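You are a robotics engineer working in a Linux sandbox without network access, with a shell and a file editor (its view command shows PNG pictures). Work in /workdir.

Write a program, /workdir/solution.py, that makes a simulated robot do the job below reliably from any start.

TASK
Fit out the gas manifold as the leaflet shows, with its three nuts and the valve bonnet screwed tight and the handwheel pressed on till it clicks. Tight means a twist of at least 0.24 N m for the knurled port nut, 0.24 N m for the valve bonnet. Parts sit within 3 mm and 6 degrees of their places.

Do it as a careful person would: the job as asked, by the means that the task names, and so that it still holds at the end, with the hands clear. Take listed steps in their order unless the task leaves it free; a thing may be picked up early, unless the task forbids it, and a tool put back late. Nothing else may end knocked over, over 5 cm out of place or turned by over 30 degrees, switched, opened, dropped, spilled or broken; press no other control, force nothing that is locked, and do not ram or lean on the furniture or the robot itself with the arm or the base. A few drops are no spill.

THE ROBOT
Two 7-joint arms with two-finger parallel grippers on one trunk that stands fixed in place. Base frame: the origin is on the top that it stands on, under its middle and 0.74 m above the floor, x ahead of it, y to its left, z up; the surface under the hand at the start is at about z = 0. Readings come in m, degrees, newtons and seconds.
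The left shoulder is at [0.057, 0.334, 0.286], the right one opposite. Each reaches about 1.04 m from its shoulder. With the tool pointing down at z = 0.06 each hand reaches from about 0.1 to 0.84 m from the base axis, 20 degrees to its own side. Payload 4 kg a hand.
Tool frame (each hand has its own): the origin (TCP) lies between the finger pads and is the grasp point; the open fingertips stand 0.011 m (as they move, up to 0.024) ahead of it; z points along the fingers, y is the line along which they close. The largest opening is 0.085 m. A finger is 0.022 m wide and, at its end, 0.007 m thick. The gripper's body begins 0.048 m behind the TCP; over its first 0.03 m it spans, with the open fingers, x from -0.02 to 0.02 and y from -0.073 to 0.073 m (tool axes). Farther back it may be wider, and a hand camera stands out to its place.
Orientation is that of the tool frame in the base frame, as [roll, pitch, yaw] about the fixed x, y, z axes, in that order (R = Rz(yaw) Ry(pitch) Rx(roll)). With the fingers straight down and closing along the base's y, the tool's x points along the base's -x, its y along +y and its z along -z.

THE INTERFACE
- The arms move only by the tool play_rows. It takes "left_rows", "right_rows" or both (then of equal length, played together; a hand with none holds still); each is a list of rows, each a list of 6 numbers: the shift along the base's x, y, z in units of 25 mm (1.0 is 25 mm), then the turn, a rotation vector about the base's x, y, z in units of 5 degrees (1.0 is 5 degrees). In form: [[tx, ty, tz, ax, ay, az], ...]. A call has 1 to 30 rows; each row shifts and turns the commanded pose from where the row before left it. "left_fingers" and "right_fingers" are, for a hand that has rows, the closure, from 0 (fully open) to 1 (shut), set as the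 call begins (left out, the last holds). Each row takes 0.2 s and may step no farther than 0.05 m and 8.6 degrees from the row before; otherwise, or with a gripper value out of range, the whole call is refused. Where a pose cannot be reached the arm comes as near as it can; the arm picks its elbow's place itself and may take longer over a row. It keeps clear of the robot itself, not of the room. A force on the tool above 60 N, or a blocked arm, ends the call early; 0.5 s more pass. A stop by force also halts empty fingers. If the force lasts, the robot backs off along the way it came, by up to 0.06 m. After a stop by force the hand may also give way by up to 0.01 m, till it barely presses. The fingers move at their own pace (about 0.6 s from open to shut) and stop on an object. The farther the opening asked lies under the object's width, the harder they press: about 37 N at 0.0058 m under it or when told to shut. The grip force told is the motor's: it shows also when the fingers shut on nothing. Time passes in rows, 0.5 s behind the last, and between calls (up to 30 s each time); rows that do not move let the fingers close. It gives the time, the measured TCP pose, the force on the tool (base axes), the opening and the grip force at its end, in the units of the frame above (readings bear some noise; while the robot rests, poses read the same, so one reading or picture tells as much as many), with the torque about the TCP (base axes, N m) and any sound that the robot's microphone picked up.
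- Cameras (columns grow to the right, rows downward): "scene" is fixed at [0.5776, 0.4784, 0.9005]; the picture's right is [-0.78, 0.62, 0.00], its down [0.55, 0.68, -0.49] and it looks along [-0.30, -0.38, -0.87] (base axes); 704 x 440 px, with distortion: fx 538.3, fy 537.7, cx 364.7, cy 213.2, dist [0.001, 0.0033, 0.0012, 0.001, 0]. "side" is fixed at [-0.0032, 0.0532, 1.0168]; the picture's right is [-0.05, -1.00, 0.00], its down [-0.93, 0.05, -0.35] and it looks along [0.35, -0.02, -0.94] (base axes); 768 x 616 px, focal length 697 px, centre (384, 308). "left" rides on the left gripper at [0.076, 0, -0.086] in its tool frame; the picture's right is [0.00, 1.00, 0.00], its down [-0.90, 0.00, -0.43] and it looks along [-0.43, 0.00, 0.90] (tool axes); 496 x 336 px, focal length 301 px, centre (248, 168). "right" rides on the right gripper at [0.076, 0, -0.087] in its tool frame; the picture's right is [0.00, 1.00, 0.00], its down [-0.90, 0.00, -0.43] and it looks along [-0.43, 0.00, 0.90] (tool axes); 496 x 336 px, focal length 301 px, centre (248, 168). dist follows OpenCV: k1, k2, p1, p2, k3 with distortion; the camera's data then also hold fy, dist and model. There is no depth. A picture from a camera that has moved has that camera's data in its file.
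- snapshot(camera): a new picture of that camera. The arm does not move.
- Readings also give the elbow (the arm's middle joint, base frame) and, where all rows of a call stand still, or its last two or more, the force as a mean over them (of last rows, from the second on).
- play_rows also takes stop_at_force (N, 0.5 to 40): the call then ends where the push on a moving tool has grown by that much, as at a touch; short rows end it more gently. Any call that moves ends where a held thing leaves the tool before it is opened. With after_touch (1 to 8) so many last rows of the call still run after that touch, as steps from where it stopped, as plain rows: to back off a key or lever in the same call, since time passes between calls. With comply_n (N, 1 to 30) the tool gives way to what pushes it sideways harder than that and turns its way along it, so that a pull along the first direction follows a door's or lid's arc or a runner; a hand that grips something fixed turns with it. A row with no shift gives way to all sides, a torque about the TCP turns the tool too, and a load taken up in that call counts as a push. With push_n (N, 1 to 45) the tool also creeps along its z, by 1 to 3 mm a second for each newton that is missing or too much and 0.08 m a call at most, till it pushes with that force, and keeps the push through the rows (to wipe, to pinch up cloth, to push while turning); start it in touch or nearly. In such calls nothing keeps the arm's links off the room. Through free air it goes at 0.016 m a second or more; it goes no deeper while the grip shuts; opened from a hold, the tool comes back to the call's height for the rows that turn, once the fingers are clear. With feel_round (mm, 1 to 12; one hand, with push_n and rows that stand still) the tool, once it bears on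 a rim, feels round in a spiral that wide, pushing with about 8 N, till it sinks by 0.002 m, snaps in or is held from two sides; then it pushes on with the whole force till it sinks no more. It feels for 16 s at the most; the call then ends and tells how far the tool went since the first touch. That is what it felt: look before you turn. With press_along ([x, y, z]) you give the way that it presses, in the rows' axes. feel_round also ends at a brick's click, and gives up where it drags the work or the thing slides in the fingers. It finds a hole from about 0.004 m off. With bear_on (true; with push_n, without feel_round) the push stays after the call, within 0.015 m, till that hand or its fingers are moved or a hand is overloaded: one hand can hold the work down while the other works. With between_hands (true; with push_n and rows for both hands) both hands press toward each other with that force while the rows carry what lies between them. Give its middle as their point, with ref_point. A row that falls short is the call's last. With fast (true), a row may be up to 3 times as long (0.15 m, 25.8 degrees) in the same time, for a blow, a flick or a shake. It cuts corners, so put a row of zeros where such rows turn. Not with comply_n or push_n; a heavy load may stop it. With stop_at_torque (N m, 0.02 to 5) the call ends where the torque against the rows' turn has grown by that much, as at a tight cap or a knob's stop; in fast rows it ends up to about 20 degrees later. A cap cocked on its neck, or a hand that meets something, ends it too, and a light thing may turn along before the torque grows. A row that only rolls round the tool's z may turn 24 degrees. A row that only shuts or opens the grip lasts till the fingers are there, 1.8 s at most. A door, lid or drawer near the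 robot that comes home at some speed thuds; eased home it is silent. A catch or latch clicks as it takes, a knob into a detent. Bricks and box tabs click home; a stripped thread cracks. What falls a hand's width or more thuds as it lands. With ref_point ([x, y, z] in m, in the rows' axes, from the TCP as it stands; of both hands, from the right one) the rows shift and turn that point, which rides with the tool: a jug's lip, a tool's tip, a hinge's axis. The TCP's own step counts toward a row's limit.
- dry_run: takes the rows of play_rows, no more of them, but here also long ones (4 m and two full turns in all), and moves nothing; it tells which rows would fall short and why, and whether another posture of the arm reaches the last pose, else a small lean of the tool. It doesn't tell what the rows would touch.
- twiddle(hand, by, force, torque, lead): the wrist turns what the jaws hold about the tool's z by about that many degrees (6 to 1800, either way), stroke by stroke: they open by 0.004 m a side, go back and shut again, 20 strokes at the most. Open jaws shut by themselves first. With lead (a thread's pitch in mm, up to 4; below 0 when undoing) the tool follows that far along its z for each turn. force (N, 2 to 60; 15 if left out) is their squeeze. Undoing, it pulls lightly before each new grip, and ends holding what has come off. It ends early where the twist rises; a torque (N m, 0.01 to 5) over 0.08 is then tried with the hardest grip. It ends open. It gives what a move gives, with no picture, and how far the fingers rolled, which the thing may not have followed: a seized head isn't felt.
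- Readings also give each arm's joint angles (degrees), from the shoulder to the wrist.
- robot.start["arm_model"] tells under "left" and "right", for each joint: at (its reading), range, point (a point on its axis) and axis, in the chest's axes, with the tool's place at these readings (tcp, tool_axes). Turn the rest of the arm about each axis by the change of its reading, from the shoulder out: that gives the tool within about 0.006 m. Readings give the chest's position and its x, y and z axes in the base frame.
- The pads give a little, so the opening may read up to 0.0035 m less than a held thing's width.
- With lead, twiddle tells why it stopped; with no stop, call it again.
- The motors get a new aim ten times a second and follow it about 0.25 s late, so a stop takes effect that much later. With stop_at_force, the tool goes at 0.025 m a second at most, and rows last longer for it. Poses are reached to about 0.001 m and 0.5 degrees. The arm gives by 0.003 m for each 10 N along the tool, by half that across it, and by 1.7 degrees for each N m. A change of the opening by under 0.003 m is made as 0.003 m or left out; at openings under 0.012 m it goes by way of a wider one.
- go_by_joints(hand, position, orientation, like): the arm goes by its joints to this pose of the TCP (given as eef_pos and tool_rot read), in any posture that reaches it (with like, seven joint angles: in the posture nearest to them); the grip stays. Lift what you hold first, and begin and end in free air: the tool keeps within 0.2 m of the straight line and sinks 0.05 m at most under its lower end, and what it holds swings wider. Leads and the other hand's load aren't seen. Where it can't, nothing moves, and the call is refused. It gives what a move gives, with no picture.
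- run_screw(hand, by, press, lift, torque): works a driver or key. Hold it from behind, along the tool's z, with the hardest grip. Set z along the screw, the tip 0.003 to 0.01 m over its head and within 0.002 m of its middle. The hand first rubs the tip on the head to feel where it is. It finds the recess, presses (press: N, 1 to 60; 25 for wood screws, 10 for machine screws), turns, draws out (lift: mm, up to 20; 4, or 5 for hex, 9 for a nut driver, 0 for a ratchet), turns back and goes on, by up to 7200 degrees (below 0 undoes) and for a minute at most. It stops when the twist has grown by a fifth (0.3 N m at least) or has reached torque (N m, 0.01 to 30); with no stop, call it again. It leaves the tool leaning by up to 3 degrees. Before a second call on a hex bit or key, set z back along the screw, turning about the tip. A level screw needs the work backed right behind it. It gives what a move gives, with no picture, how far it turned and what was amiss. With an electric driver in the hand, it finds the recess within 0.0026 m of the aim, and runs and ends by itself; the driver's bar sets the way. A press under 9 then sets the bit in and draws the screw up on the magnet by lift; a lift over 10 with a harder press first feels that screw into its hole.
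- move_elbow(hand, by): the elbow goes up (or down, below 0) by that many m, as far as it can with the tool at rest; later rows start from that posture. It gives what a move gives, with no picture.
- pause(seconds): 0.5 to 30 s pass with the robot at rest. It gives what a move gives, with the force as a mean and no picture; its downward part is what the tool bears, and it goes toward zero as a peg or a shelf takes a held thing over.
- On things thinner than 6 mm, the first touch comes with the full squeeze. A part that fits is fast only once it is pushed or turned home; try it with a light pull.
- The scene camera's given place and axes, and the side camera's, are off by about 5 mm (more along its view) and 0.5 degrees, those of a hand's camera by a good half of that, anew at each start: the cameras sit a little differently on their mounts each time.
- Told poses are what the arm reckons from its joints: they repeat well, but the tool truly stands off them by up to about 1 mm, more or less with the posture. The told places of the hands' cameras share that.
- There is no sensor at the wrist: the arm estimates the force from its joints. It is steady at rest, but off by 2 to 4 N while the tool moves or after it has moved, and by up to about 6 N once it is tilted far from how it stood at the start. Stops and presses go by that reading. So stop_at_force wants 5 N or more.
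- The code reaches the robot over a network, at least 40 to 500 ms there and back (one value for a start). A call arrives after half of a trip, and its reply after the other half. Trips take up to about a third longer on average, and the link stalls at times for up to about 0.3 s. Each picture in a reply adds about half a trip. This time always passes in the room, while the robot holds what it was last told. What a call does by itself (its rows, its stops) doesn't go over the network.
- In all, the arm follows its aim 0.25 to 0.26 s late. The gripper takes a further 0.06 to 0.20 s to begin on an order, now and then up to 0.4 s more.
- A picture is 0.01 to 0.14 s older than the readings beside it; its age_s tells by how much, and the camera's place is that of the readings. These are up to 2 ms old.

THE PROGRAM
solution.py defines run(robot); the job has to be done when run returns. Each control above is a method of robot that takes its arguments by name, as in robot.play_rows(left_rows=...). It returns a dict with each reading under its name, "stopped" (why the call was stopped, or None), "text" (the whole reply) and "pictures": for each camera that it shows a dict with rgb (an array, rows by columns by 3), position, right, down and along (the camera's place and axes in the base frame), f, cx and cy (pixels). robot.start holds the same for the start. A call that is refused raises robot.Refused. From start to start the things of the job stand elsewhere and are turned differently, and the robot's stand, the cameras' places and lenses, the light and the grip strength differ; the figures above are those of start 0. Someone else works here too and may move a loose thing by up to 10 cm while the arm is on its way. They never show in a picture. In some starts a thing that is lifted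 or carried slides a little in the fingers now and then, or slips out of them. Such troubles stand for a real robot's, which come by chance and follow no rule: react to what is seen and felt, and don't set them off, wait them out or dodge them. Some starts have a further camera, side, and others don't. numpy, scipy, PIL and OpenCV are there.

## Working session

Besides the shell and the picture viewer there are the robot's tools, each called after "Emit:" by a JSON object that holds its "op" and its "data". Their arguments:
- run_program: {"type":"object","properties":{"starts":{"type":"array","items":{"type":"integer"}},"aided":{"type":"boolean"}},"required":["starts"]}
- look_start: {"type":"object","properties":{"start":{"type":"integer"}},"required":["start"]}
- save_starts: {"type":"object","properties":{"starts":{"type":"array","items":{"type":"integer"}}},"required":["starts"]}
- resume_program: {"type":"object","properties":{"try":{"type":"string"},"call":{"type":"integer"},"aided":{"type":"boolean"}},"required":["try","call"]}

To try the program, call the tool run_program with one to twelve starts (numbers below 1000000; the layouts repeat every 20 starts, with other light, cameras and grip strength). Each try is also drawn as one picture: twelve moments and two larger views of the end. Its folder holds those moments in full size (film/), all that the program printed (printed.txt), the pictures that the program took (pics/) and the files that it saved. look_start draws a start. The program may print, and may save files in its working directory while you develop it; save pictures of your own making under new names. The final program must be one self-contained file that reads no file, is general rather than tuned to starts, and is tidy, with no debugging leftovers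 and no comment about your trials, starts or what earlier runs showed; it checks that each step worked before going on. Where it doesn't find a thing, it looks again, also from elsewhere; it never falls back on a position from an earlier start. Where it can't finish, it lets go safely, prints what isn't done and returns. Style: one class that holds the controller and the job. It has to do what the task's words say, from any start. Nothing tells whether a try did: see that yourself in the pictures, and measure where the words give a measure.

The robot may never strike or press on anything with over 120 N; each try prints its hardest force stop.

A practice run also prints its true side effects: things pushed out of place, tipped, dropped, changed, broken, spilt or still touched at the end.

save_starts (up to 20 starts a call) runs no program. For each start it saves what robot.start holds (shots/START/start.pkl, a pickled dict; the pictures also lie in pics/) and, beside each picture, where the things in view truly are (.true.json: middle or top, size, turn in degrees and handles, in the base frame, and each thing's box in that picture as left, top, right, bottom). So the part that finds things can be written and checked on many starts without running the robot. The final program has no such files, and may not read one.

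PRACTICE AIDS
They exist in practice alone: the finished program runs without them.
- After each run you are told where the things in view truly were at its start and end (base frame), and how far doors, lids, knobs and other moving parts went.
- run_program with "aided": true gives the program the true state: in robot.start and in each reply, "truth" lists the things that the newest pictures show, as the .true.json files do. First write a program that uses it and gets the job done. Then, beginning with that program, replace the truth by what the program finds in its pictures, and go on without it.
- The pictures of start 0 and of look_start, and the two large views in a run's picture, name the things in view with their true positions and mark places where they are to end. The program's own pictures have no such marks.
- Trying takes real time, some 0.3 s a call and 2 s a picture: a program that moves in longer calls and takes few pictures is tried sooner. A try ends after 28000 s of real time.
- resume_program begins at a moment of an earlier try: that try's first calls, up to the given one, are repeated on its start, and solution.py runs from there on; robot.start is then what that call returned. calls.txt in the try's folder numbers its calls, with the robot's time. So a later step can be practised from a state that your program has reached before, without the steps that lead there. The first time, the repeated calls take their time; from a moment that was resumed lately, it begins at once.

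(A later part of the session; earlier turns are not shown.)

Emit:
{"op": "run_program", "data": {"starts": [21,22,23,24,26,27,31,37,38,39], "aided": true}}

```text
start 21: the program ran to its end; ended at 529 s after 263 calls; force stops 0; side effects: none; picture: runs/020_start21/film.png
truly, at the start (base frame, m): brass ferrule middle [0.192, 0.349, 0.007], turned -33.0 degrees; copper inlet pipe middle [0.46, 0.268, 0.049], turned -90.0 degrees; brass ferrule middle [0.189, 0.123, 0.01], turned 89.0 degrees; ceramic probe tube middle [0.46, 0.372, 0.049], turned -90.0 degrees; seal ring middle [0.36, 0.26, 0.021], turned -90.0 degrees; brass ferrule middle [0.291, -0.037, 0.017], turned -142.0 degrees; blanking rod middle [0.46, 0.32, 0.049], turned -90.0 degrees; valve poppet middle [0.5, -0.264, 0.024], turned -21.0 degrees; knurled port nut middle [0.19, 0.019, 0.017], turned -163.0 degrees; knurled port nut middle [0.182, -0.197, 0.012], turned -105.0 degrees; knurled port nut middle [0.266, -0.323, 0.022], turned -75.0 degrees; valve bonnet middle [0.361, -0.346, 0.031], turned 78.0 degrees; valve handwheel middle [0.445, -0.229, 0.019], turned 76.0 degrees; tape carton middle [0.684, 0.29, 0.49], turned -88.0 degrees; gas manifold middle [0.415, 0.03, 0.054], turned -90.0 degrees; bolt carton middle [0.693, 0.17, 0.485], turned -86.0 degrees
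truly, at the end (base frame, m): brass ferrule middle [0.192, 0.349, 0.007], turned -33.0 degrees; brass ferrule middle [0.415, 0.07, 0.103], turned -159.0 degrees; valve poppet middle [0.5, -0.264, 0.024], turned -21.0 degrees; knurled port nut middle [0.19, 0.019, 0.017], turned -163.0 degrees; knurled port nut middle [0.182, -0.197, 0.012], turned -105.0 degrees; knurled port nut middle [0.266, -0.323, 0.022], turned -75.0 degrees; valve bonnet middle [0.361, -0.346, 0.031], turned 78.0 degrees; valve handwheel middle [0.445, -0.229, 0.019], turned 76.0 degrees; gas manifold middle [0.415, 0.03, 0.054], turned -90.0 degrees; manifold kit board middle [0.37, 0.03, 0.015], turned -90.0 degrees; tape carton middle [0.684, 0.29, 0.49], turned -88.0 degrees; gel carton middle [0.689, -0.31, 0.508], turned -88.0 degrees
Stopped: no grasp was found for the ferrule.
Not done: ferrule at BLANK, copper pipe at GAS, ceramic tube at PROBE, blanking rod at BLANK, nut at GAS, nut at PROBE, nut at BLANK, poppet at VENT, bonnet at VENT, handwheel at VENT

start 22: the program ran to its end; ended at 697 s after 370 calls; force stops 0; side effects: none; picture: runs/020_start22/film.png
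truly, at the start (base frame, m): seal ring middle [0.36, 0.27, 0.021], turned -90.0 degrees; brass ferrule middle [0.194, 0.056, 0.011], turned 82.0 degrees; copper inlet pipe middle [0.46, 0.168, 0.049], turned -90.0 degrees; seal ring middle [0.36, 0.215, 0.021], turned -90.0 degrees; brass ferrule middle [0.287, 0.05, 0.017], turned 120.0 degrees; ceramic probe tube middle [0.46, 0.272, 0.049], turned -90.0 degrees; seal ring middle [0.36, 0.16, 0.021], turned -90.0 degrees; brass ferrule middle [0.283, -0.018, 0.017], turned 65.0 degrees; blanking rod middle [0.46, 0.22, 0.049], turned -90.0 degrees; valve poppet middle [0.446, -0.357, 0.024], turned -135.0 degrees; knurled port nut middle [0.318, -0.297, 0.022], turned 83.0 degrees; knurled port nut middle [0.191, -0.058, 0.018], turned 32.0 degrees; knurled port nut middle [0.218, -0.226, 0.022], turned -104.0 degrees; valve bonnet middle [0.443, -0.476, 0.026], turned -172.0 degrees; valve handwheel middle [0.526, -0.403, 0.019], turned -40.0 degrees; wool carton middle [0.684, -0.17, 0.495], turned -93.0 degrees
truly, at the end (base frame, m): seal ring middle [0.414, -0.11, 0.096], turned -120.0 degrees; brass ferrule middle [0.194, 0.056, 0.011], turned 82.0 degrees; copper inlet pipe middle [0.46, 0.168, 0.049], turned -90.0 degrees; brass ferrule middle [0.287, 0.05, 0.017], turned 120.0 degrees; ceramic probe tube middle [0.46, 0.272, 0.049], turned -90.0 degrees; brass ferrule middle [0.283, -0.018, 0.017], turned 65.0 degrees; blanking rod middle [0.46, 0.22, 0.049], turned -90.0 degrees; valve poppet middle [0.446, -0.357, 0.024], turned -135.0 degrees; knurled port nut middle [0.318, -0.297, 0.022], turned 83.0 degrees; knurled port nut middle [0.191, -0.058, 0.018], turned 32.0 degrees; knurled port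 nut middle [0.218, -0.226, 0.022], turned -104.0 degrees; valve bonnet middle [0.443, -0.476, 0.026], turned -172.0 degrees; valve handwheel middle [0.526, -0.403, 0.019], turned -40.0 degrees; gas manifold middle [0.415, -0.07, 0.054], turned -90.0 degrees; manifold kit board middle [0.37, -0.07, 0.015], turned -90.0 degrees; gel carton middle [0.689, -0.41, 0.508], turned -88.0 degrees
Stopped: no loose ring was found.
Not done: ring at BLANK, ferrule at GAS, ferrule at PROBE, ferrule at BLANK, copper pipe at GAS, ceramic tube at PROBE, blanking rod at BLANK, nut at GAS, nut at PROBE, nut at BLANK, poppet at VENT, bonnet at VENT, handwheel at VENT

start 23: the program ran to its end; ended at 671 s after 306 calls; force stops 0; side effects: none; picture: runs/020_start23/film.png
truly, at the start (base frame, m): seal ring middle [0.31, 0.32, 0.021], turned -90.0 degrees; brass ferrule middle [0.127, 0.155, 0.007], turned -120.0 degrees; copper inlet pipe middle [0.41, 0.218, 0.049], turned -90.0 degrees; seal ring middle [0.31, 0.265, 0.021], turned -90.0 degrees; brass ferrule middle [0.245, 0.324, 0.017], turned -153.0 degrees; ceramic probe tube middle [0.41, 0.322, 0.049], turned -90.0 degrees; seal ring middle [0.31, 0.21, 0.021], turned -90.0 degrees; brass ferrule middle [0.229, 0.156, 0.017], turned 165.0 degrees; blanking rod middle [0.41, 0.27, 0.049], turned -90.0 degrees; valve poppet middle [0.479, -0.276, 0.024], turned 141.0 degrees; knurled port nut middle [0.233, 0.107, 0.022], turned 17.0 degrees; knurled port nut middle [0.168, -0.113, 0.022], turned -90.0 degrees; knurled port nut middle [0.162, -0.241, 0.022], turned 148.0 degrees; valve bonnet middle [0.465, -0.367, 0.031], turned -43.0 degrees; valve handwheel middle [0.35, -0.425, 0.011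], turned 73.0 degrees; manifold leaflet middle [0.59, -0.02, 0.133], turned -90.0 degrees
truly, at the end (base frame, m): seal ring middle [0.365, -0.06, 0.094], turned -134.0 degrees; brass ferrule middle [0.365, 0.02, 0.103], turned -135.0 degrees; copper inlet pipe middle [0.365, 0.1, 0.111], turned -120.0 degrees; seal ring middle [0.365, 0.02, 0.094], turned -117.0 degrees; brass ferrule middle [0.365, -0.06, 0.103], turned 178.0 degrees; ceramic probe tube middle [0.41, 0.322, 0.049], turned -90.0 degrees; seal ring middle [0.365, 0.101, 0.094], turned -100.0 degrees; brass ferrule middle [0.365, 0.1, 0.103], turned 179.0 degrees; blanking rod middle [0.41, 0.27, 0.049], turned -90.0 degrees; valve poppet middle [0.479, -0.276, 0.024], turned 141.0 degrees; knurled port nut middle [0.233, 0.107, 0.022], turned 17.0 degrees; knurled port nut middle [0.168, -0.113, 0.022], turned -90.0 degrees; knurled port nut middle [0.162, -0.241, 0.022], turned 148.0 degrees; valve bonnet middle [0.465, -0.367, 0.031], turned -43.0 degrees; valve handwheel middle [0.35, -0.425, 0.011], turned 73.0 degrees; gas manifold middle [0.365, -0.02, 0.054], turned -90.0 degrees
Stopped: the left arm stopped short: stopped in row 4 (left hand): the arm was blocked (upper arm on something outside); the commanded pose is now the measured one.
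Not done: ceramic tube at PROBE, blanking rod at BLANK, nut at GAS, nut at PROBE, nut at BLANK, poppet at VENT, bonnet at VENT, handwheel at VENT

start 24: the program ran to its end; ended at 641 s after 269 calls; force stops 0; side effects: none; picture: runs/020_start24/film.png
truly, at the start (base frame, m): seal ring middle [0.31, 0.32, 0.021], turned -90.0 degrees; brass ferrule middle [0.191, 0.212, 0.017], turned 154.0 degrees; copper inlet pipe middle [0.41, 0.218, 0.049], turned -90.0 degrees; seal ring middle [0.31, 0.265, 0.021], turned -90.0 degrees; brass ferrule middle [0.153, 0.384, 0.007], turned -99.0 degrees; ceramic probe tube middle [0.41, 0.322, 0.049], turned -90.0 degrees; seal ring middle [0.31, 0.21, 0.021], turned -90.0 degrees; brass ferrule middle [0.129, 0.281, 0.007], turned -151.0 degrees; blanking rod middle [0.41, 0.27, 0.049], turned -90.0 degrees; valve poppet middle [0.352, -0.274, 0.024], turned 23.0 degrees; knurled port nut middle [0.184, -0.138, 0.022], turned -86.0 degrees; knurled port nut middle [0.126, 0.074, 0.012], turned 129.0 degrees; knurled port nut middle [0.173, -0.244, 0.022], turned -143.0 degrees; valve bonnet middle [0.455, -0.367, 0.031], turned -108.0 degrees; valve handwheel middle [0.325, -0.35, 0.019], turned 14.0 degrees; manifold leaflet middle [0.59, -0.02, 0.133], turned -90.0 degrees
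truly, at the end (base frame, m): seal ring middle [0.365, -0.06, 0.094], turned -122.0 degrees; brass ferrule middle [0.365, 0.1, 0.103], turned 123.0 degrees; copper inlet pipe middle [0.41, 0.218, 0.049], turned -90.0 degrees; seal ring middle [0.364, 0.02, 0.094], turned -117.0 degrees; brass ferrule middle [0.088, 0.405, 0.007], turned -101.0 degrees; ceramic probe tube middle [0.41, 0.322, 0.049], turned -90.0 degrees; seal ring middle [0.365, 0.1, 0.094], turned -100.0 degrees; brass ferrule middle [0.365, 0.02, 0.103], turned 179.0 degrees; blanking rod middle [0.41, 0.27, 0.049], turned -90.0 degrees; valve poppet middle [0.352, -0.274, 0.024], turned 23.0 degrees; knurled port nut middle [0.184, -0.138, 0.022], turned -86.0 degrees; knurled port nut middle [0.126, 0.074, 0.012], turned 129.0 degrees; knurled port nut middle [0.173, -0.244, 0.022], turned -143.0 degrees; valve bonnet middle [0.455, -0.367, 0.031], turned -108.0 degrees; valve handwheel middle [0.325, -0.35, 0.019], turned 14.0 degrees; gas manifold middle [0.365, -0.02, 0.054], turned -90.0 degrees
Stopped: no grasp was found for the ferrule.
Not done: ferrule at BLANK, copper pipe at GAS, ceramic tube at PROBE, blanking rod at BLANK, nut at GAS, nut at PROBE, nut at BLANK, poppet at VENT, bonnet at VENT, handwheel at VENT

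start 26: the program ran to its end; ended at 670 s after 345 calls; force stops 0; side effects: none; picture: runs/020_start26/film.png
truly, at the start (base frame, m): seal ring middle [0.36, 0.37, 0.021], turned -90.0 degrees; brass ferrule middle [0.186, 0.163, 0.01], turned 92.0 degrees; copper inlet pipe middle [0.46, 0.268, 0.049], turned -90.0 degrees; seal ring middle [0.36, 0.315, 0.021], turned -90.0 degrees; brass ferrule middle [0.278, 0.242, 0.017], turned 60.0 degrees; ceramic probe tube middle [0.46, 0.372, 0.049], turned -90.0 degrees; seal ring middle [0.36, 0.26, 0.021], turned -90.0 degrees; brass ferrule middle [0.242, 0.432, 0.007], turned 67.0 degrees; blanking rod middle [0.46, 0.32, 0.049], turned -90.0 degrees; valve poppet middle [0.529, -0.35, 0.024], turned -23.0 degrees; knurled port nut middle [0.308, -0.25, 0.022], turned 2.0 degrees; knurled port nut middle [0.186, -0.197, 0.012], turned 128.0 degrees; knurled port nut middle [0.286, 0.028, 0.022], turned 54.0 degrees; valve bonnet middle [0.437, -0.223, 0.031], turned -112.0 degrees; valve handwheel middle [0.335, -0.333, 0.019], turned -104.0 degrees; gas manifold middle [0.415, 0.03, 0.054], turned -90.0 degrees
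truly, at the end (base frame, m): seal ring middle [0.415, 0.07, 0.097], turned -134.0 degrees; brass ferrule middle [0.186, 0.163, 0.01], turned 92.0 degrees; copper inlet pipe middle [0.46, 0.268, 0.049], turned -90.0 degrees; seal ring middle [0.415, 0.07, 0.094], turned -116.0 degrees; brass ferrule middle [0.278, 0.242, 0.017], turned 60.0 degrees; ceramic probe tube middle [0.46, 0.372, 0.049], turned -90.0 degrees; seal ring middle [0.415, 0.15, 0.094], turned -99.0 degrees; brass ferrule middle [0.242, 0.432, 0.007], turned 67.0 degrees; blanking rod middle [0.46, 0.32, 0.049], turned -90.0 degrees; valve poppet middle [0.529, -0.35, 0.024], turned -23.0 degrees; knurled port nut middle [0.308, -0.25, 0.022], turned 2.0 degrees; knurled port nut middle [0.186, -0.197, 0.012], turned 128.0 degrees; knurled port nut middle [0.286, 0.028, 0.022], turned 54.0 degrees; valve bonnet middle [0.437, -0.223, 0.031], turned -112.0 degrees; valve handwheel middle [0.335, -0.333, 0.019], turned -104.0 degrees; gas manifold middle [0.415, 0.03, 0.054], turned -90.0 degrees
Stopped: no loose ring was found.
Not done: ring at PROBE, ring at BLANK, ferrule at GAS, ferrule at PROBE, ferrule at BLANK, copper pipe at GAS, ceramic tube at PROBE, blanking rod at BLANK, nut at GAS, nut at PROBE, nut at BLANK, poppet at VENT, bonnet at VENT, handwheel at VENT

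start 27: the program ran to its end; ended at 622 s after 333 calls; force stops 0; side effects: none; picture: runs/020_start27/film.png
truly, at the start (base frame, m): seal ring middle [0.36, 0.22, 0.021], turned -90.0 degrees; brass ferrule middle [0.293, 0.249, 0.017], turned 78.0 degrees; copper inlet pipe middle [0.46, 0.118, 0.049], turned -90.0 degrees; seal ring middle [0.36, 0.165, 0.021], turned -90.0 degrees; brass ferrule middle [0.309, 0.197, 0.017], turned 16.0 degrees; ceramic probe tube middle [0.46, 0.222, 0.049], turned -90.0 degrees; seal ring middle [0.36, 0.11, 0.021], turned -90.0 degrees; brass ferrule middle [0.244, -0.032, 0.017], turned -71.0 degrees; blanking rod middle [0.46, 0.17, 0.049], turned -90.0 degrees; valve poppet middle [0.334, -0.418, 0.024], turned 69.0 degrees; knurled port nut middle [0.225, -0.212, 0.022], turned -17.0 degrees; knurled port nut middle [0.217, -0.436, 0.022], turned -90.0 degrees; knurled port nut middle [0.265, -0.082, 0.022], turned 133.0 degrees; valve bonnet middle [0.594, -0.404, 0.015], turned -16.0 degrees; valve handwheel middle [0.5, -0.483, 0.019], turned 159.0 degrees; tape carton middle [0.684, 0.14, 0.49], turned -88.0 degrees
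truly, at the end (base frame, m): seal ring middle [0.415, -0.08, 0.097], turned -118.0 degrees; brass ferrule middle [0.293, 0.249, 0.017], turned 78.0 degrees; copper inlet pipe middle [0.46, 0.118, 0.049], turned -90.0 degrees; seal ring middle [0.415, -0.08, 0.094], turned -104.0 degrees; brass ferrule middle [0.309, 0.197, 0.017], turned 16.0 degrees; ceramic probe tube middle [0.46, 0.222, 0.049], turned -90.0 degrees; seal ring middle [0.415, 0.0, 0.094], turned -91.0 degrees; brass ferrule middle [0.244, -0.032, 0.017], turned -71.0 degrees; blanking rod middle [0.46, 0.17, 0.049], turned -90.0 degrees; valve poppet middle [0.334, -0.418, 0.024], turned 69.0 degrees; knurled port nut middle [0.225, -0.212, 0.022], turned -17.0 degrees; knurled port nut middle [0.217, -0.436, 0.022], turned -90.0 degrees; knurled port nut middle [0.265, -0.082, 0.022], turned 133.0 degrees; valve bonnet middle [0.594, -0.404, 0.015], turned -16.0 degrees; valve handwheel middle [0.5, -0.483, 0.019], turned 159.0 degrees; gas manifold middle [0.415, -0.12, 0.054], turned -90.0 degrees
Stopped: no loose ring was found.
Not done: ring at PROBE, ring at BLANK, ferrule at GAS, ferrule at PROBE, ferrule at BLANK, copper pipe at GAS, ceramic tube at PROBE, blanking rod at BLANK, nut at GAS, nut at PROBE, nut at BLANK, poppet at VENT, bonnet at VENT, handwheel at VENT

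start 31: the program ran to its end; ended at 1580 s after 735 calls; force stops 0; side effects: none; picture: runs/020_start31/film.png
truly, at the start (base frame, m): seal ring middle [0.36, 0.37, 0.021], turned -90.0 degrees; brass ferrule middle [0.175, 0.134, 0.007], turned -15.0 degrees; copper inlet pipe middle [0.46, 0.268, 0.049], turned -90.0 degrees; seal ring middle [0.36, 0.315, 0.021], turned -90.0 degrees; brass ferrule middle [0.281, 0.19, 0.017], turned 101.0 degrees; ceramic probe tube middle [0.46, 0.372, 0.049], turned -90.0 degrees; seal ring middle [0.36, 0.26, 0.021], turned -90.0 degrees; brass ferrule middle [0.256, -0.012, 0.017], turned -168.0 degrees; blanking rod middle [0.46, 0.32, 0.049], turned -90.0 degrees; valve poppet middle [0.534, -0.358, 0.024], turned 5.0 degrees; knurled port nut middle [0.19, 0.26, 0.017], turned -167.0 degrees; knurled port nut middle [0.187, 0.011, 0.017], turned 13.0 degrees; knurled port nut middle [0.224, -0.192, 0.022], turned 178.0 degrees; valve bonnet middle [0.524, -0.22, 0.031], turned -101.0 degrees; valve handwheel middle [0.413, -0.272, 0.019], turned -111.0 degrees; wool carton middle [0.684, -0.07, 0.495], turned -93.0 degrees
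truly, at the end (base frame, m): seal ring middle [0.415, -0.01, 0.094], turned -129.0 degrees; brass ferrule middle [0.414, -0.011, 0.103], turned -9.0 degrees; copper inlet pipe middle [0.415, 0.15, 0.111], turned -110.0 degrees; seal ring middle [0.415, 0.07, 0.094], turned -108.0 degrees; brass ferrule middle [0.416, 0.149, 0.103], turned 111.0 degrees; ceramic probe tube middle [0.415, 0.07, 0.111], turned 75.0 degrees; seal ring middle [0.415, 0.149, 0.094], turned -98.0 degrees; brass ferrule middle [0.415, 0.07, 0.103], turned -177.0 degrees; blanking rod middle [0.415, -0.01, 0.111], turned -110.0 degrees; valve poppet middle [0.414, -0.09, 0.095], turned 40.0 degrees; knurled port nut middle [0.415, 0.15, 0.102], turned -148.0 degrees; knurled port nut middle [0.415, 0.07, 0.102], turned 38.0 degrees; knurled port nut middle [0.415, -0.01, 0.102], turned 170.0 degrees; valve bonnet middle [0.414, -0.09, 0.11], turned -114.0 degrees; valve handwheel middle [0.414, -0.09, 0.128], turned -80.0 degrees; gas manifold middle [0.415, 0.03, 0.054], turned -90.0 degrees
The manifold is fitted out.

start 37: the program ran to its end; ended at 559 s after 233 calls; force stops 0; side effects: none; picture: runs/020_start37/film.png
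truly, at the start (base frame, m): seal ring middle [0.31, 0.37, 0.021], turned -90.0 degrees; brass ferrule middle [0.204, 0.198, 0.017], turned -157.0 degrees; copper inlet pipe middle [0.41, 0.268, 0.049], turned -90.0 degrees; seal ring middle [0.31, 0.315, 0.021], turned -90.0 degrees; brass ferrule middle [0.156, 0.406, 0.017], turned 130.0 degrees; ceramic probe tube middle [0.41, 0.372, 0.049], turned -90.0 degrees; seal ring middle [0.31, 0.26, 0.021], turned -90.0 degrees; brass ferrule middle [0.161, 0.319, 0.017], turned -24.0 degrees; blanking rod middle [0.41, 0.32, 0.049], turned -90.0 degrees; valve poppet middle [0.499, -0.325, 0.007], turned -90.0 degrees; knurled port nut middle [0.142, -0.282, 0.018], turned 116.0 degrees; knurled port nut middle [0.193, 0.092, 0.022], turned -117.0 degrees; knurled port nut middle [0.134, -0.088, 0.012], turned -130.0 degrees; valve bonnet middle [0.386, -0.348, 0.031], turned -118.0 degrees; valve handwheel middle [0.303, -0.214, 0.019], turned 119.0 degrees; gas manifold middle [0.365, 0.03, 0.054], turned -90.0 degrees
truly, at the end (base frame, m): seal ring middle [0.365, -0.01, 0.094], turned -136.0 degrees; brass ferrule middle [0.365, 0.15, 0.103], turned -153.0 degrees; copper inlet pipe middle [0.41, 0.268, 0.049], turned -90.0 degrees; seal ring middle [0.365, 0.07, 0.094], turned -114.0 degrees; brass ferrule middle [0.156, 0.406, 0.017], turned 130.0 degrees; ceramic probe tube middle [0.41, 0.372, 0.049], turned -90.0 degrees; seal ring middle [0.364, 0.15, 0.094], turned -99.0 degrees; brass ferrule middle [0.365, 0.07, 0.103], turned -59.0 degrees; blanking rod middle [0.41, 0.32, 0.049], turned -90.0 degrees; valve poppet middle [0.499, -0.325, 0.007], turned -90.0 degrees; knurled port nut middle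 [0.142, -0.282, 0.018], turned 116.0 degrees; knurled port nut middle [0.193, 0.092, 0.022], turned -117.0 degrees; knurled port nut middle [0.134, -0.088, 0.012], turned -130.0 degrees; valve bonnet middle [0.386, -0.348, 0.031], turned -118.0 degrees; valve handwheel middle [0.303, -0.214, 0.019], turned 119.0 degrees; bolt carton middle [0.643, 0.17, 0.485], turned -86.0 degrees
Stopped: the left camera cannot get a view of [0.155 0.406 0.017].
Not done: ferrule at BLANK, copper pipe at GAS, ceramic tube at PROBE, blanking rod at BLANK, nut at GAS, nut at PROBE, nut at BLANK, poppet at VENT, bonnet at VENT, handwheel at VENT

start 38: the program ran to its end; ended at 1046 s after 459 calls; force stops 0; side effects: none; picture: runs/020_start38/film.png
truly, at the start (base frame, m): seal ring middle [0.36, 0.37, 0.021], turned -90.0 degrees; brass ferrule middle [0.19, 0.388, 0.007], turned 3.0 degrees; copper inlet pipe middle [0.46, 0.268, 0.049], turned -90.0 degrees; seal ring middle [0.36, 0.315, 0.021], turned -90.0 degrees; brass ferrule middle [0.276, 0.058, 0.017], turned 54.0 degrees; ceramic probe tube middle [0.46, 0.372, 0.049], turned -90.0 degrees; seal ring middle [0.36, 0.26, 0.021], turned -90.0 degrees; brass ferrule middle [0.297, 0.371, 0.017], turned 63.0 degrees; blanking rod middle [0.46, 0.32, 0.049], turned -90.0 degrees; valve poppet middle [0.477, -0.369, 0.014], turned 149.0 degrees; knurled port nut middle [0.216, 0.106, 0.022], turned 67.0 degrees; knurled port nut middle [0.292, 0.186, 0.022], turned 117.0 degrees; knurled port nut middle [0.19, -0.003, 0.017], turned 64.0 degrees; valve bonnet middle [0.38, -0.248, 0.031], turned 164.0 degrees; valve handwheel middle [0.547, -0.288, 0.011], turned 119.0 degrees; gas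 manifold middle [0.415, 0.03, 0.054], turned -90.0 degrees
truly, at the end (base frame, m): seal ring middle [0.415, -0.01, 0.094], turned -129.0 degrees; brass ferrule middle [0.415, -0.01, 0.103], turned 88.0 degrees; copper inlet pipe middle [0.415, 0.15, 0.111], turned -95.0 degrees; seal ring middle [0.415, 0.071, 0.094], turned -105.0 degrees; brass ferrule middle [0.415, 0.15, 0.103], turned 89.0 degrees; ceramic probe tube middle [0.304, 0.108, 0.016], turned 169.0 degrees; seal ring middle [0.415, 0.15, 0.094], turned -101.0 degrees; brass ferrule middle [0.415, 0.07, 0.103], turned 9.0 degrees; blanking rod middle [0.46, 0.32, 0.049], turned -90.0 degrees; valve poppet middle [0.477, -0.369, 0.014], turned 149.0 degrees; knurled port nut middle [0.216, 0.106, 0.022], turned 67.0 degrees; knurled port nut middle [0.292, 0.186, 0.022], turned 117.0 degrees; knurled port nut middle [0.19, -0.003, 0.017], turned 64.0 degrees; valve bonnet middle [0.38, -0.248, 0.031], turned 164.0 degrees; valve handwheel middle [0.547, -0.288, 0.011], turned 119.0 degrees; gas manifold middle [0.415, 0.03, 0.054], turned -90.0 degrees
Stopped: no grasp was found for the ceramic tube.
Not done: ceramic tube at PROBE, blanking rod at BLANK, nut at GAS, nut at PROBE, nut at BLANK, poppet at VENT, bonnet at VENT, handwheel at VENT

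start 39: the program ran to its end; ended at 1573 s after 848 calls; force stops 0; side effects: none; picture: runs/020_start39/film.png
truly, at the start (base frame, m): seal ring middle [0.31, 0.32, 0.021], turned -90.0 degrees; brass ferrule middle [0.164, 0.279, 0.017], turned 143.0 degrees; copper inlet pipe middle [0.41, 0.218, 0.049], turned -90.0 degrees; seal ring middle [0.31, 0.265, 0.021], turned -90.0 degrees; brass ferrule middle [0.221, 0.057, 0.017], turned -98.0 degrees; ceramic probe tube middle [0.41, 0.322, 0.049], turned -90.0 degrees; seal ring middle [0.31, 0.21, 0.021], turned -90.0 degrees; brass ferrule middle [0.248, 0.381, 0.011], turned -131.0 degrees; blanking rod middle [0.41, 0.27, 0.049], turned -90.0 degrees; valve poppet middle [0.286, -0.356, 0.024], turned -41.0 degrees; knurled port nut middle [0.209, -0.176, 0.022], turned 143.0 degrees; knurled port nut middle [0.165, 0.028, 0.022], turned -24.0 degrees; knurled port nut middle [0.211, -0.038, 0.022], turned -91.0 degrees; valve bonnet middle [0.439, -0.324, 0.031], turned -84.0 degrees; valve handwheel middle [0.347, -0.269, 0.019], turned -14.0 degrees; wool carton middle [0.634, -0.12, 0.495], turned -93.0 degrees
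truly, at the end (base frame, m): brass ferrule middle [0.364, 0.02, 0.103], turned 104.0 degrees; copper inlet pipe middle [0.364, 0.1, 0.111], turned -110.0 degrees; seal ring middle [0.363, 0.02, 0.094], turned -119.0 degrees; brass ferrule middle [0.364, 0.1, 0.103], turned -74.0 degrees; ceramic probe tube middle [0.363, 0.02, 0.111], turned -115.0 degrees; seal ring middle [0.364, 0.1, 0.094], turned -100.0 degrees; brass ferrule middle [0.363, -0.06, 0.103], turned 104.0 degrees; blanking rod middle [0.363, -0.06, 0.111], turned -155.0 degrees; valve poppet middle [0.362, -0.14, 0.095], turned 18.0 degrees; knurled port nut middle [0.363, -0.06, 0.102], turned 93.0 degrees; knurled port nut middle [0.363, 0.02, 0.102], turned -25.0 degrees; knurled port nut middle [0.364, 0.1, 0.102], turned -122.0 degrees; valve bonnet middle [0.362, -0.14, 0.11], turned -77.0 degrees; valve handwheel middle [0.362, -0.14, 0.128], turned 5.0 degrees; gel carton middle [0.639, -0.36, 0.508], turned -88.0 degrees; tape carton middle [0.634, 0.24, 0.49], turned -88.0 degrees
The manifold is fitted out.
```

```bash
cd /workdir; for s in 21 22 23 24 26 27 31 37 38 39; do echo "== $s"; grep -h "TROUBLE\|LOST" runs/020_start$s/log.txt | cut -c1-130 | awk '{k=$0; sub(/^[0-9]+ p[0-9]+ [0-9]+s /,"",k); if(k!=l) print; l=k}'; done
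```

```text
== 21
177 p56 295s TROUBLE the fingers met something on the way to the ferrule
231 p71 380s TROUBLE no grasp was found for the ferrule
== 22
153 p44 268s TROUBLE the ring does not sit right at the BLANK port
208 p65 376s TROUBLE no loose ring was found
== 23
185 p56 361s TROUBLE there is no way to the PROBE port
229 p68 464s TROUBLE the ferrule is no longer where it was seen
292 p83 579s TROUBLE no grasp was found for the ceramic tube
298 p84 654s TROUBLE the left arm stopped short: stopped in row 3 (left hand): the arm was blocked (upper arm on something outside
300 p84 657s TROUBLE the left arm stopped short: stopped in row 4 (left hand): the arm was blocked (upper arm on something outside
== 24
153 p49 303s TROUBLE there is no way to the GAS port
232 p68 478s TROUBLE the ferrule is no longer where it was seen
246 p73 508s TROUBLE no grasp was found for the ferrule
== 26
131 p38 251s TROUBLE the ring does not sit right at the PROBE port
233 p65 450s TROUBLE no loose ring was found
== 27
132 p39 247s TROUBLE the ring does not sit right at the PROBE port
219 p64 410s TROUBLE no loose ring was found
== 31
79 p32 161s TROUBLE the fingers missed the ring
325 p90 702s TROUBLE the blanking rod is no longer where it was seen
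== 37
109 p38 212s TROUBLE the fingers missed the ring
222 p66 412s TROUBLE the fingers met something on the way to the ferrule
224 p66 417s TROUBLE the left camera cannot get a view of [0.155 0.406 0.017]
== 38
290 p82 618s TROUBLE the fingers missed the ceramic tube
410 p123 924s TROUBLE no grasp was found for the ceramic tube
== 39
387 p107 728s TROUBLE the blanking rod is no longer where it was seen
```

```bash
cd /workdir; for s in 21 22 23 24 26 27 31 37 38 39; do echo "== $s"; grep -h "verify ring\|square up" runs/020_start$s/log.txt | sed 's/verify ring//; s/TRUE \[[-0-9.]*, [-0-9.]*,//; s/ err.*//; s/ yaw.*//' | cut -c1-110 | head -9; done
```

```text
== 21
91 p35 156s  GAS [0.0016 0.0002 0.0005] 0.4482 0.8710 |  0.094] tilt 0
115 p40 189s  PROBE [0.0009 0.0001 0.0012] 2.4750 0.8269 |  0.094] tilt 0
136 p45 222s  BLANK [ 0.0014 -0. 0.003 ] 12.4258 0.8336 |  0.096] tilt 13
== 22
89 p34 163s  GAS [0.0005 0.0003 0.0014] 3.3939 0.7388 |  0.094] tilt 0
113 p39 199s  PROBE [0.0007 0. 0.0014] 2.1708 0.7596 |  0.094] tilt 0
138 p44 238s  BLANK [-0.0005 0. 0.0035] 7.5907 0.7829 |  0.096] tilt 16
145 p44 252s  square up False 0.0156 [-0. -0.0004 0.0005] |  0.096] tilt 16
151 p44 265s  square up False 0.0156 [-0.0001 -0.0002 0.001 ] |  0.096] tilt 16
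== 23
91 p35 189s  GAS [0.0004 0.0017 0.0011] 1.9871 0.5672 |  0.094] tilt 0
117 p40 231s  PROBE [0.0009 0.0012 0.0005] 0.8474 0.5778 |  0.094] tilt 0
142 p45 273s  BLANK [ 0.0004 -0. 0.0016] 1.0040 0.8625 |  0.094] tilt 0
== 24
95 p35 188s  GAS [0.0006 0.0005 0.0006] 1.6792 0.7564 |  0.094] tilt 0
116 p40 223s  PROBE [0.0001 0.0006 0.0008] 2.8024 0.7439 |  0.094] tilt 0
138 p45 262s  BLANK [-0.0001 0.0003 0.0004] 2.7980 0.6622 |  0.094] tilt 0
== 26
89 p33 175s  GAS [-0.0005 0.001 0.0009] 3.3507 0.7263 |  0.094] tilt 0
113 p38 215s  PROBE [-0.0013 0.001 0.0033] 14.7598 0.7598 |  0.097] tilt 22
120 p38 230s  square up False 0.0166 [ 0.0001 0.0001 -0.0006] |  0.097] tilt 21
129 p38 248s  square up False 0.0166 [-0.0001 0.0003 -0.0003] |  0.096] tilt 15
158 p43 295s  PROBE [-0.0013 0.0006 0.0042] 11.5124 0.5987 |  0.098] tilt 5
166 p43 311s  square up False 0.0155 [-0.0008 0.0008 -0.001 ] |  0.097] tilt 0
174 p43 328s  square up False 0.0155 [ 0.0004 -0.0001 0.0002] |  0.097] tilt 0
== 27
93 p34 183s  GAS [0. 0.0007 0.001 ] 1.5685 0.7160 |  0.094] tilt 0
116 p39 216s  PROBE [-0.0018 0.0009 0.0033] 9.3008 0.7598 |  0.097] tilt 18
124 p39 231s  square up False 0.0157 [-0.0001 -0.0003 -0.0012] |  0.094] tilt 0
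130 p39 244s  square up False 0.0157 [-0.0003 -0.0003 -0.0008] |  0.094] tilt 0
155 p44 282s  PROBE [-0.0009 0.0012 0.0017] 14.0373 0.7140 |  0.094] tilt 0
160 p44 294s  square up False 0.0157 [-0.0001 0.0001 0.0011] |  0.098] tilt 4
166 p44 307s  square up False 0.0157 [ 0.0002 -0.0001 -0.0006] |  0.097] tilt 0
== 31
100 p37 194s  GAS [-0.0002 -0. 0.0003] 4.1403 0.7912 |  0.094] tilt 0
122 p42 231s  PROBE [0.0006 0.0003 0.0004] 1.1385 0.9064 |  0.094] tilt 0
144 p47 269s  BLANK [0.0003 0.0001 0.0011] 0.4200 0.8477 |  0.094] tilt 0
== 37
98 p36 197s  GAS [-0.0008 0.0005 0.0021] 4.4529 0.8598 |  0.096] tilt 13
132 p43 245s  PROBE [-0.0005 0.0003 0.0003] 1.4854 0.8873 |  0.094] tilt 0
153 p48 279s  BLANK [-0.0009 0.0008 0.0009] 1.4253 0.8805 |  0.094] tilt 0
== 38
89 p34 195s  GAS [-0.0004 0.0002 0.0013] 3.8418 0.6814 |  0.094] tilt 0
111 p39 234s  PROBE [-0.0001 0.0004 0.0017] 2.9384 0.7529 |  0.094] tilt 0
135 p44 277s  BLANK [ 0.0006 -0. 0.0015] 4.4102 0.7181 |  0.094] tilt 0
== 39
88 p34 159s  GAS [0. 0.0011 0.001 ] 3.5809 0.7217 |  0.094] tilt 0
110 p39 190s  PROBE [-0.0002 0.0009 0.0008] 1.7318 0.6782 |  0.094] tilt 0
131 p44 223s  BLANK [-0.0002 0.0005 0.0007] 4.1807 0.7513 |  0.094] tilt 0
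736 p151 1393s  square up True 0.036 [-0.0019 0.0008 0. ] |  0.11] tilt 0
745 p151 1408s  square up True 0.036 [-0.0002 -0.0006 -0.0001] |  0.11] tilt 0
781 p153 1465s  square up True 0.036 [-0.002 0.0006 0.0008] |  0.11] tilt 0
789 p153 1479s  square up True 0.036 [-0. -0.0006 -0.0003] |  0.11] tilt 0
```

```bash
cd /workdir; cat > seg.sh <<'EOF'
#!/bin/bash
# seg.sh RUN FROM TO [width]
awk -v a=$2 -v b=$3 '{n=$1; if ($1 ~ /^\[/) n=substr($1,2)} n+0>=a && n+0<=b' runs/$1/log.txt | grep -v " steel \| resolve \| elbow \|s survey \| stored \| wound \| ready " | sed 's/array//g; s/np.True_/T/; s/np.False_/F/; s/stopped in row/row/; s/the force on the tool changed by as much as was asked.*/force/; s/; the commanded pose.*//; s/ age 0//; s/\([ [(-]\)0\./\1./g' | cut -c1-${4:-200}
EOF
chmod +x seg.sh; ./seg.sh 020_start21 165 235; echo; ./seg.sh 020_start37 212 233
```

```text
170 p55 280s inspected ferrule [.19 .1226 .0109] 87.8466 [-.9993 .0024 .0376] .6235 | TRUE [.189, .123, .01] tilt 90 err [ 1. -.4 .9]
170 p55 280s turning plan {'cost': 6.8578, 'hand': 'left', 'pose': ([ .2052, .1226, .0289, 179.8642, -40. ]), 'width': .0195, 'pitch': 40, 'stands': T} [-. -. .0235]
174 p56 290s  last look [ .0024 .0002 -. ] .5718 [.0005 .0001 .0009]
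   [176 play_rows] row 10 (left hand): force
176 p56 294s  play short left [ .2076 .1228 .0289 179.5641 -40. ] [.2132 .1222 .0348] True [] [40.6, 47.9, 14.3, 114.6, -31.8, 61.0, -.6]
177 p56 295s TROUBLE the fingers met something on the way to the ferrule
185 p59 308s inspected ferrule [.1897 .1226 .0096] 91.3491 [-.9982 .0555 -.0235] .5600 | TRUE [.189, .123, .01] tilt 90 err [ .7 -.4 -.4]
185 p59 308s turning plan {'cost': 6.8967, 'hand': 'left', 'pose': ([ .2026, .1219, .0295, 176.8203, -40. ]), 'width': .0195, 'pitch': 30, 'stands': T} [.003 . .0235]
188 p60 314s  last look [ .0008 .0005 -. ] .6557 [ .0006 -.0001 -.0007]
191 p60 319s  gripped .0196 [-.0006 -.0007 -.0003]
192 p60 321s  lifted [.0032 . .0229] | TRUE held [ .0017 -.0006 .0243] tilt 90
195 p61 327s  held [.0033 .0006 .0216] [-.7385 -.0034 .6742] was [.0032 . .0229] [.71, .71, .71, .64, .47, .63, .37, .48] | TRUE held [ .0038 -.0002 .0243] tilt 161
205 p64 340s inspected ferrule [.257 .1065 .0168] 9.1799e-05 [-. -. 1.] .7472 | TRUE [.256, .108, .017] tilt 180 err [ 1. -1.5 -.2]
205 p64 340s grasp left [ .257 .1065 .0393 280. . ] 1.1366e-05 .6231
208 p65 346s  last look [ .0001 .0002 -. ] .7312 [-.0009 -. -.0006]
211 p65 351s  gripped .0196 [ .001 -.0003 .0005]
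212 p65 352s  lifted [.0005 . .023 ] | TRUE held [ .0023 -.0006 .0229] tilt 180
214 p66 355s  held [.0008 .0005 .0222] [ .0282 .0004 -.9996] was [.0005 . .023 ] [.68, .68, .71, .52, .39, .53, .37, .31] | TRUE held [ .0016 -.0008 .0234] tilt 179
214 p66 355s  guide port [ .0011 -.0006 -. ] .7467
216 p66 358s  above [ .0005 .0001 -.0001] | TRUE [.415, .07, .107] tilt 178 yaw -159.0
217 p66 360s  down -.0007 [-1.0, .9, 3.9] | TRUE [.415, .07, .102] tilt 180 yaw -159.0
224 p68 369s verify ferrule PROBE [.0011 .0004 .0003] 2.3488 .6399 | TRUE [.415, .07, .103] tilt 180 err [1.3 .4 .3]
224 p68 369s STEP ('ferrule', 'BLANK')
231 p71 380s inspected ferrule [.1939 .3487 .0068] 7.3121e-05 [. . 1.] .5812 | TRUE [.192, .349, .007] tilt 0 err [ 1.9 -.3 -.2]
231 p71 380s TROUBLE no grasp was found for the ferrule

214 p65 383s inspected ferrule [.1549 .4058 .0169] .0001 [. . 1.] .6592 | TRUE [.156, .406, .017] tilt 0 err [-1.1 -.2 -.1]
214 p65 383s grasp right [ .159 .401 .0386 130. -15. ] -15.0000 24.3185
219 p66 406s  last look [.0002 .001 . ] .6852 [-.0009 .0004 -.0008]
221 p66 409s  play short right [ .1592 .402 .0386 130.2489 -15. ] [.1615 .3988 .0536] False ["right hand out of reach, approached as far as the arm can: row 6 (row 6: the arm would meet the robot's bo
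222 p66 412s TROUBLE the fingers met something on the way to the ferrule
224 p66 417s TROUBLE the left camera cannot get a view of [.155 .406 .017]
226 p66 450s TROUBLE the left camera cannot get a view of [.155 .406 .017]
228 p66 484s TROUBLE the left camera cannot get a view of [.155 .406 .017]
231 p66 523s TROUBLE the left camera cannot get a view of [.155 .406 .017]
233 p66 559s  play short right [ .1674 .393 .2802 129.9261 -15.1 ] [.1666 .3913 .275 ] False ['right hand out of reach, approached as far as the arm can: row 12 (row 12: joint 4 at its end (1 is at th
233 p66 559s END cpu 173.2465
```

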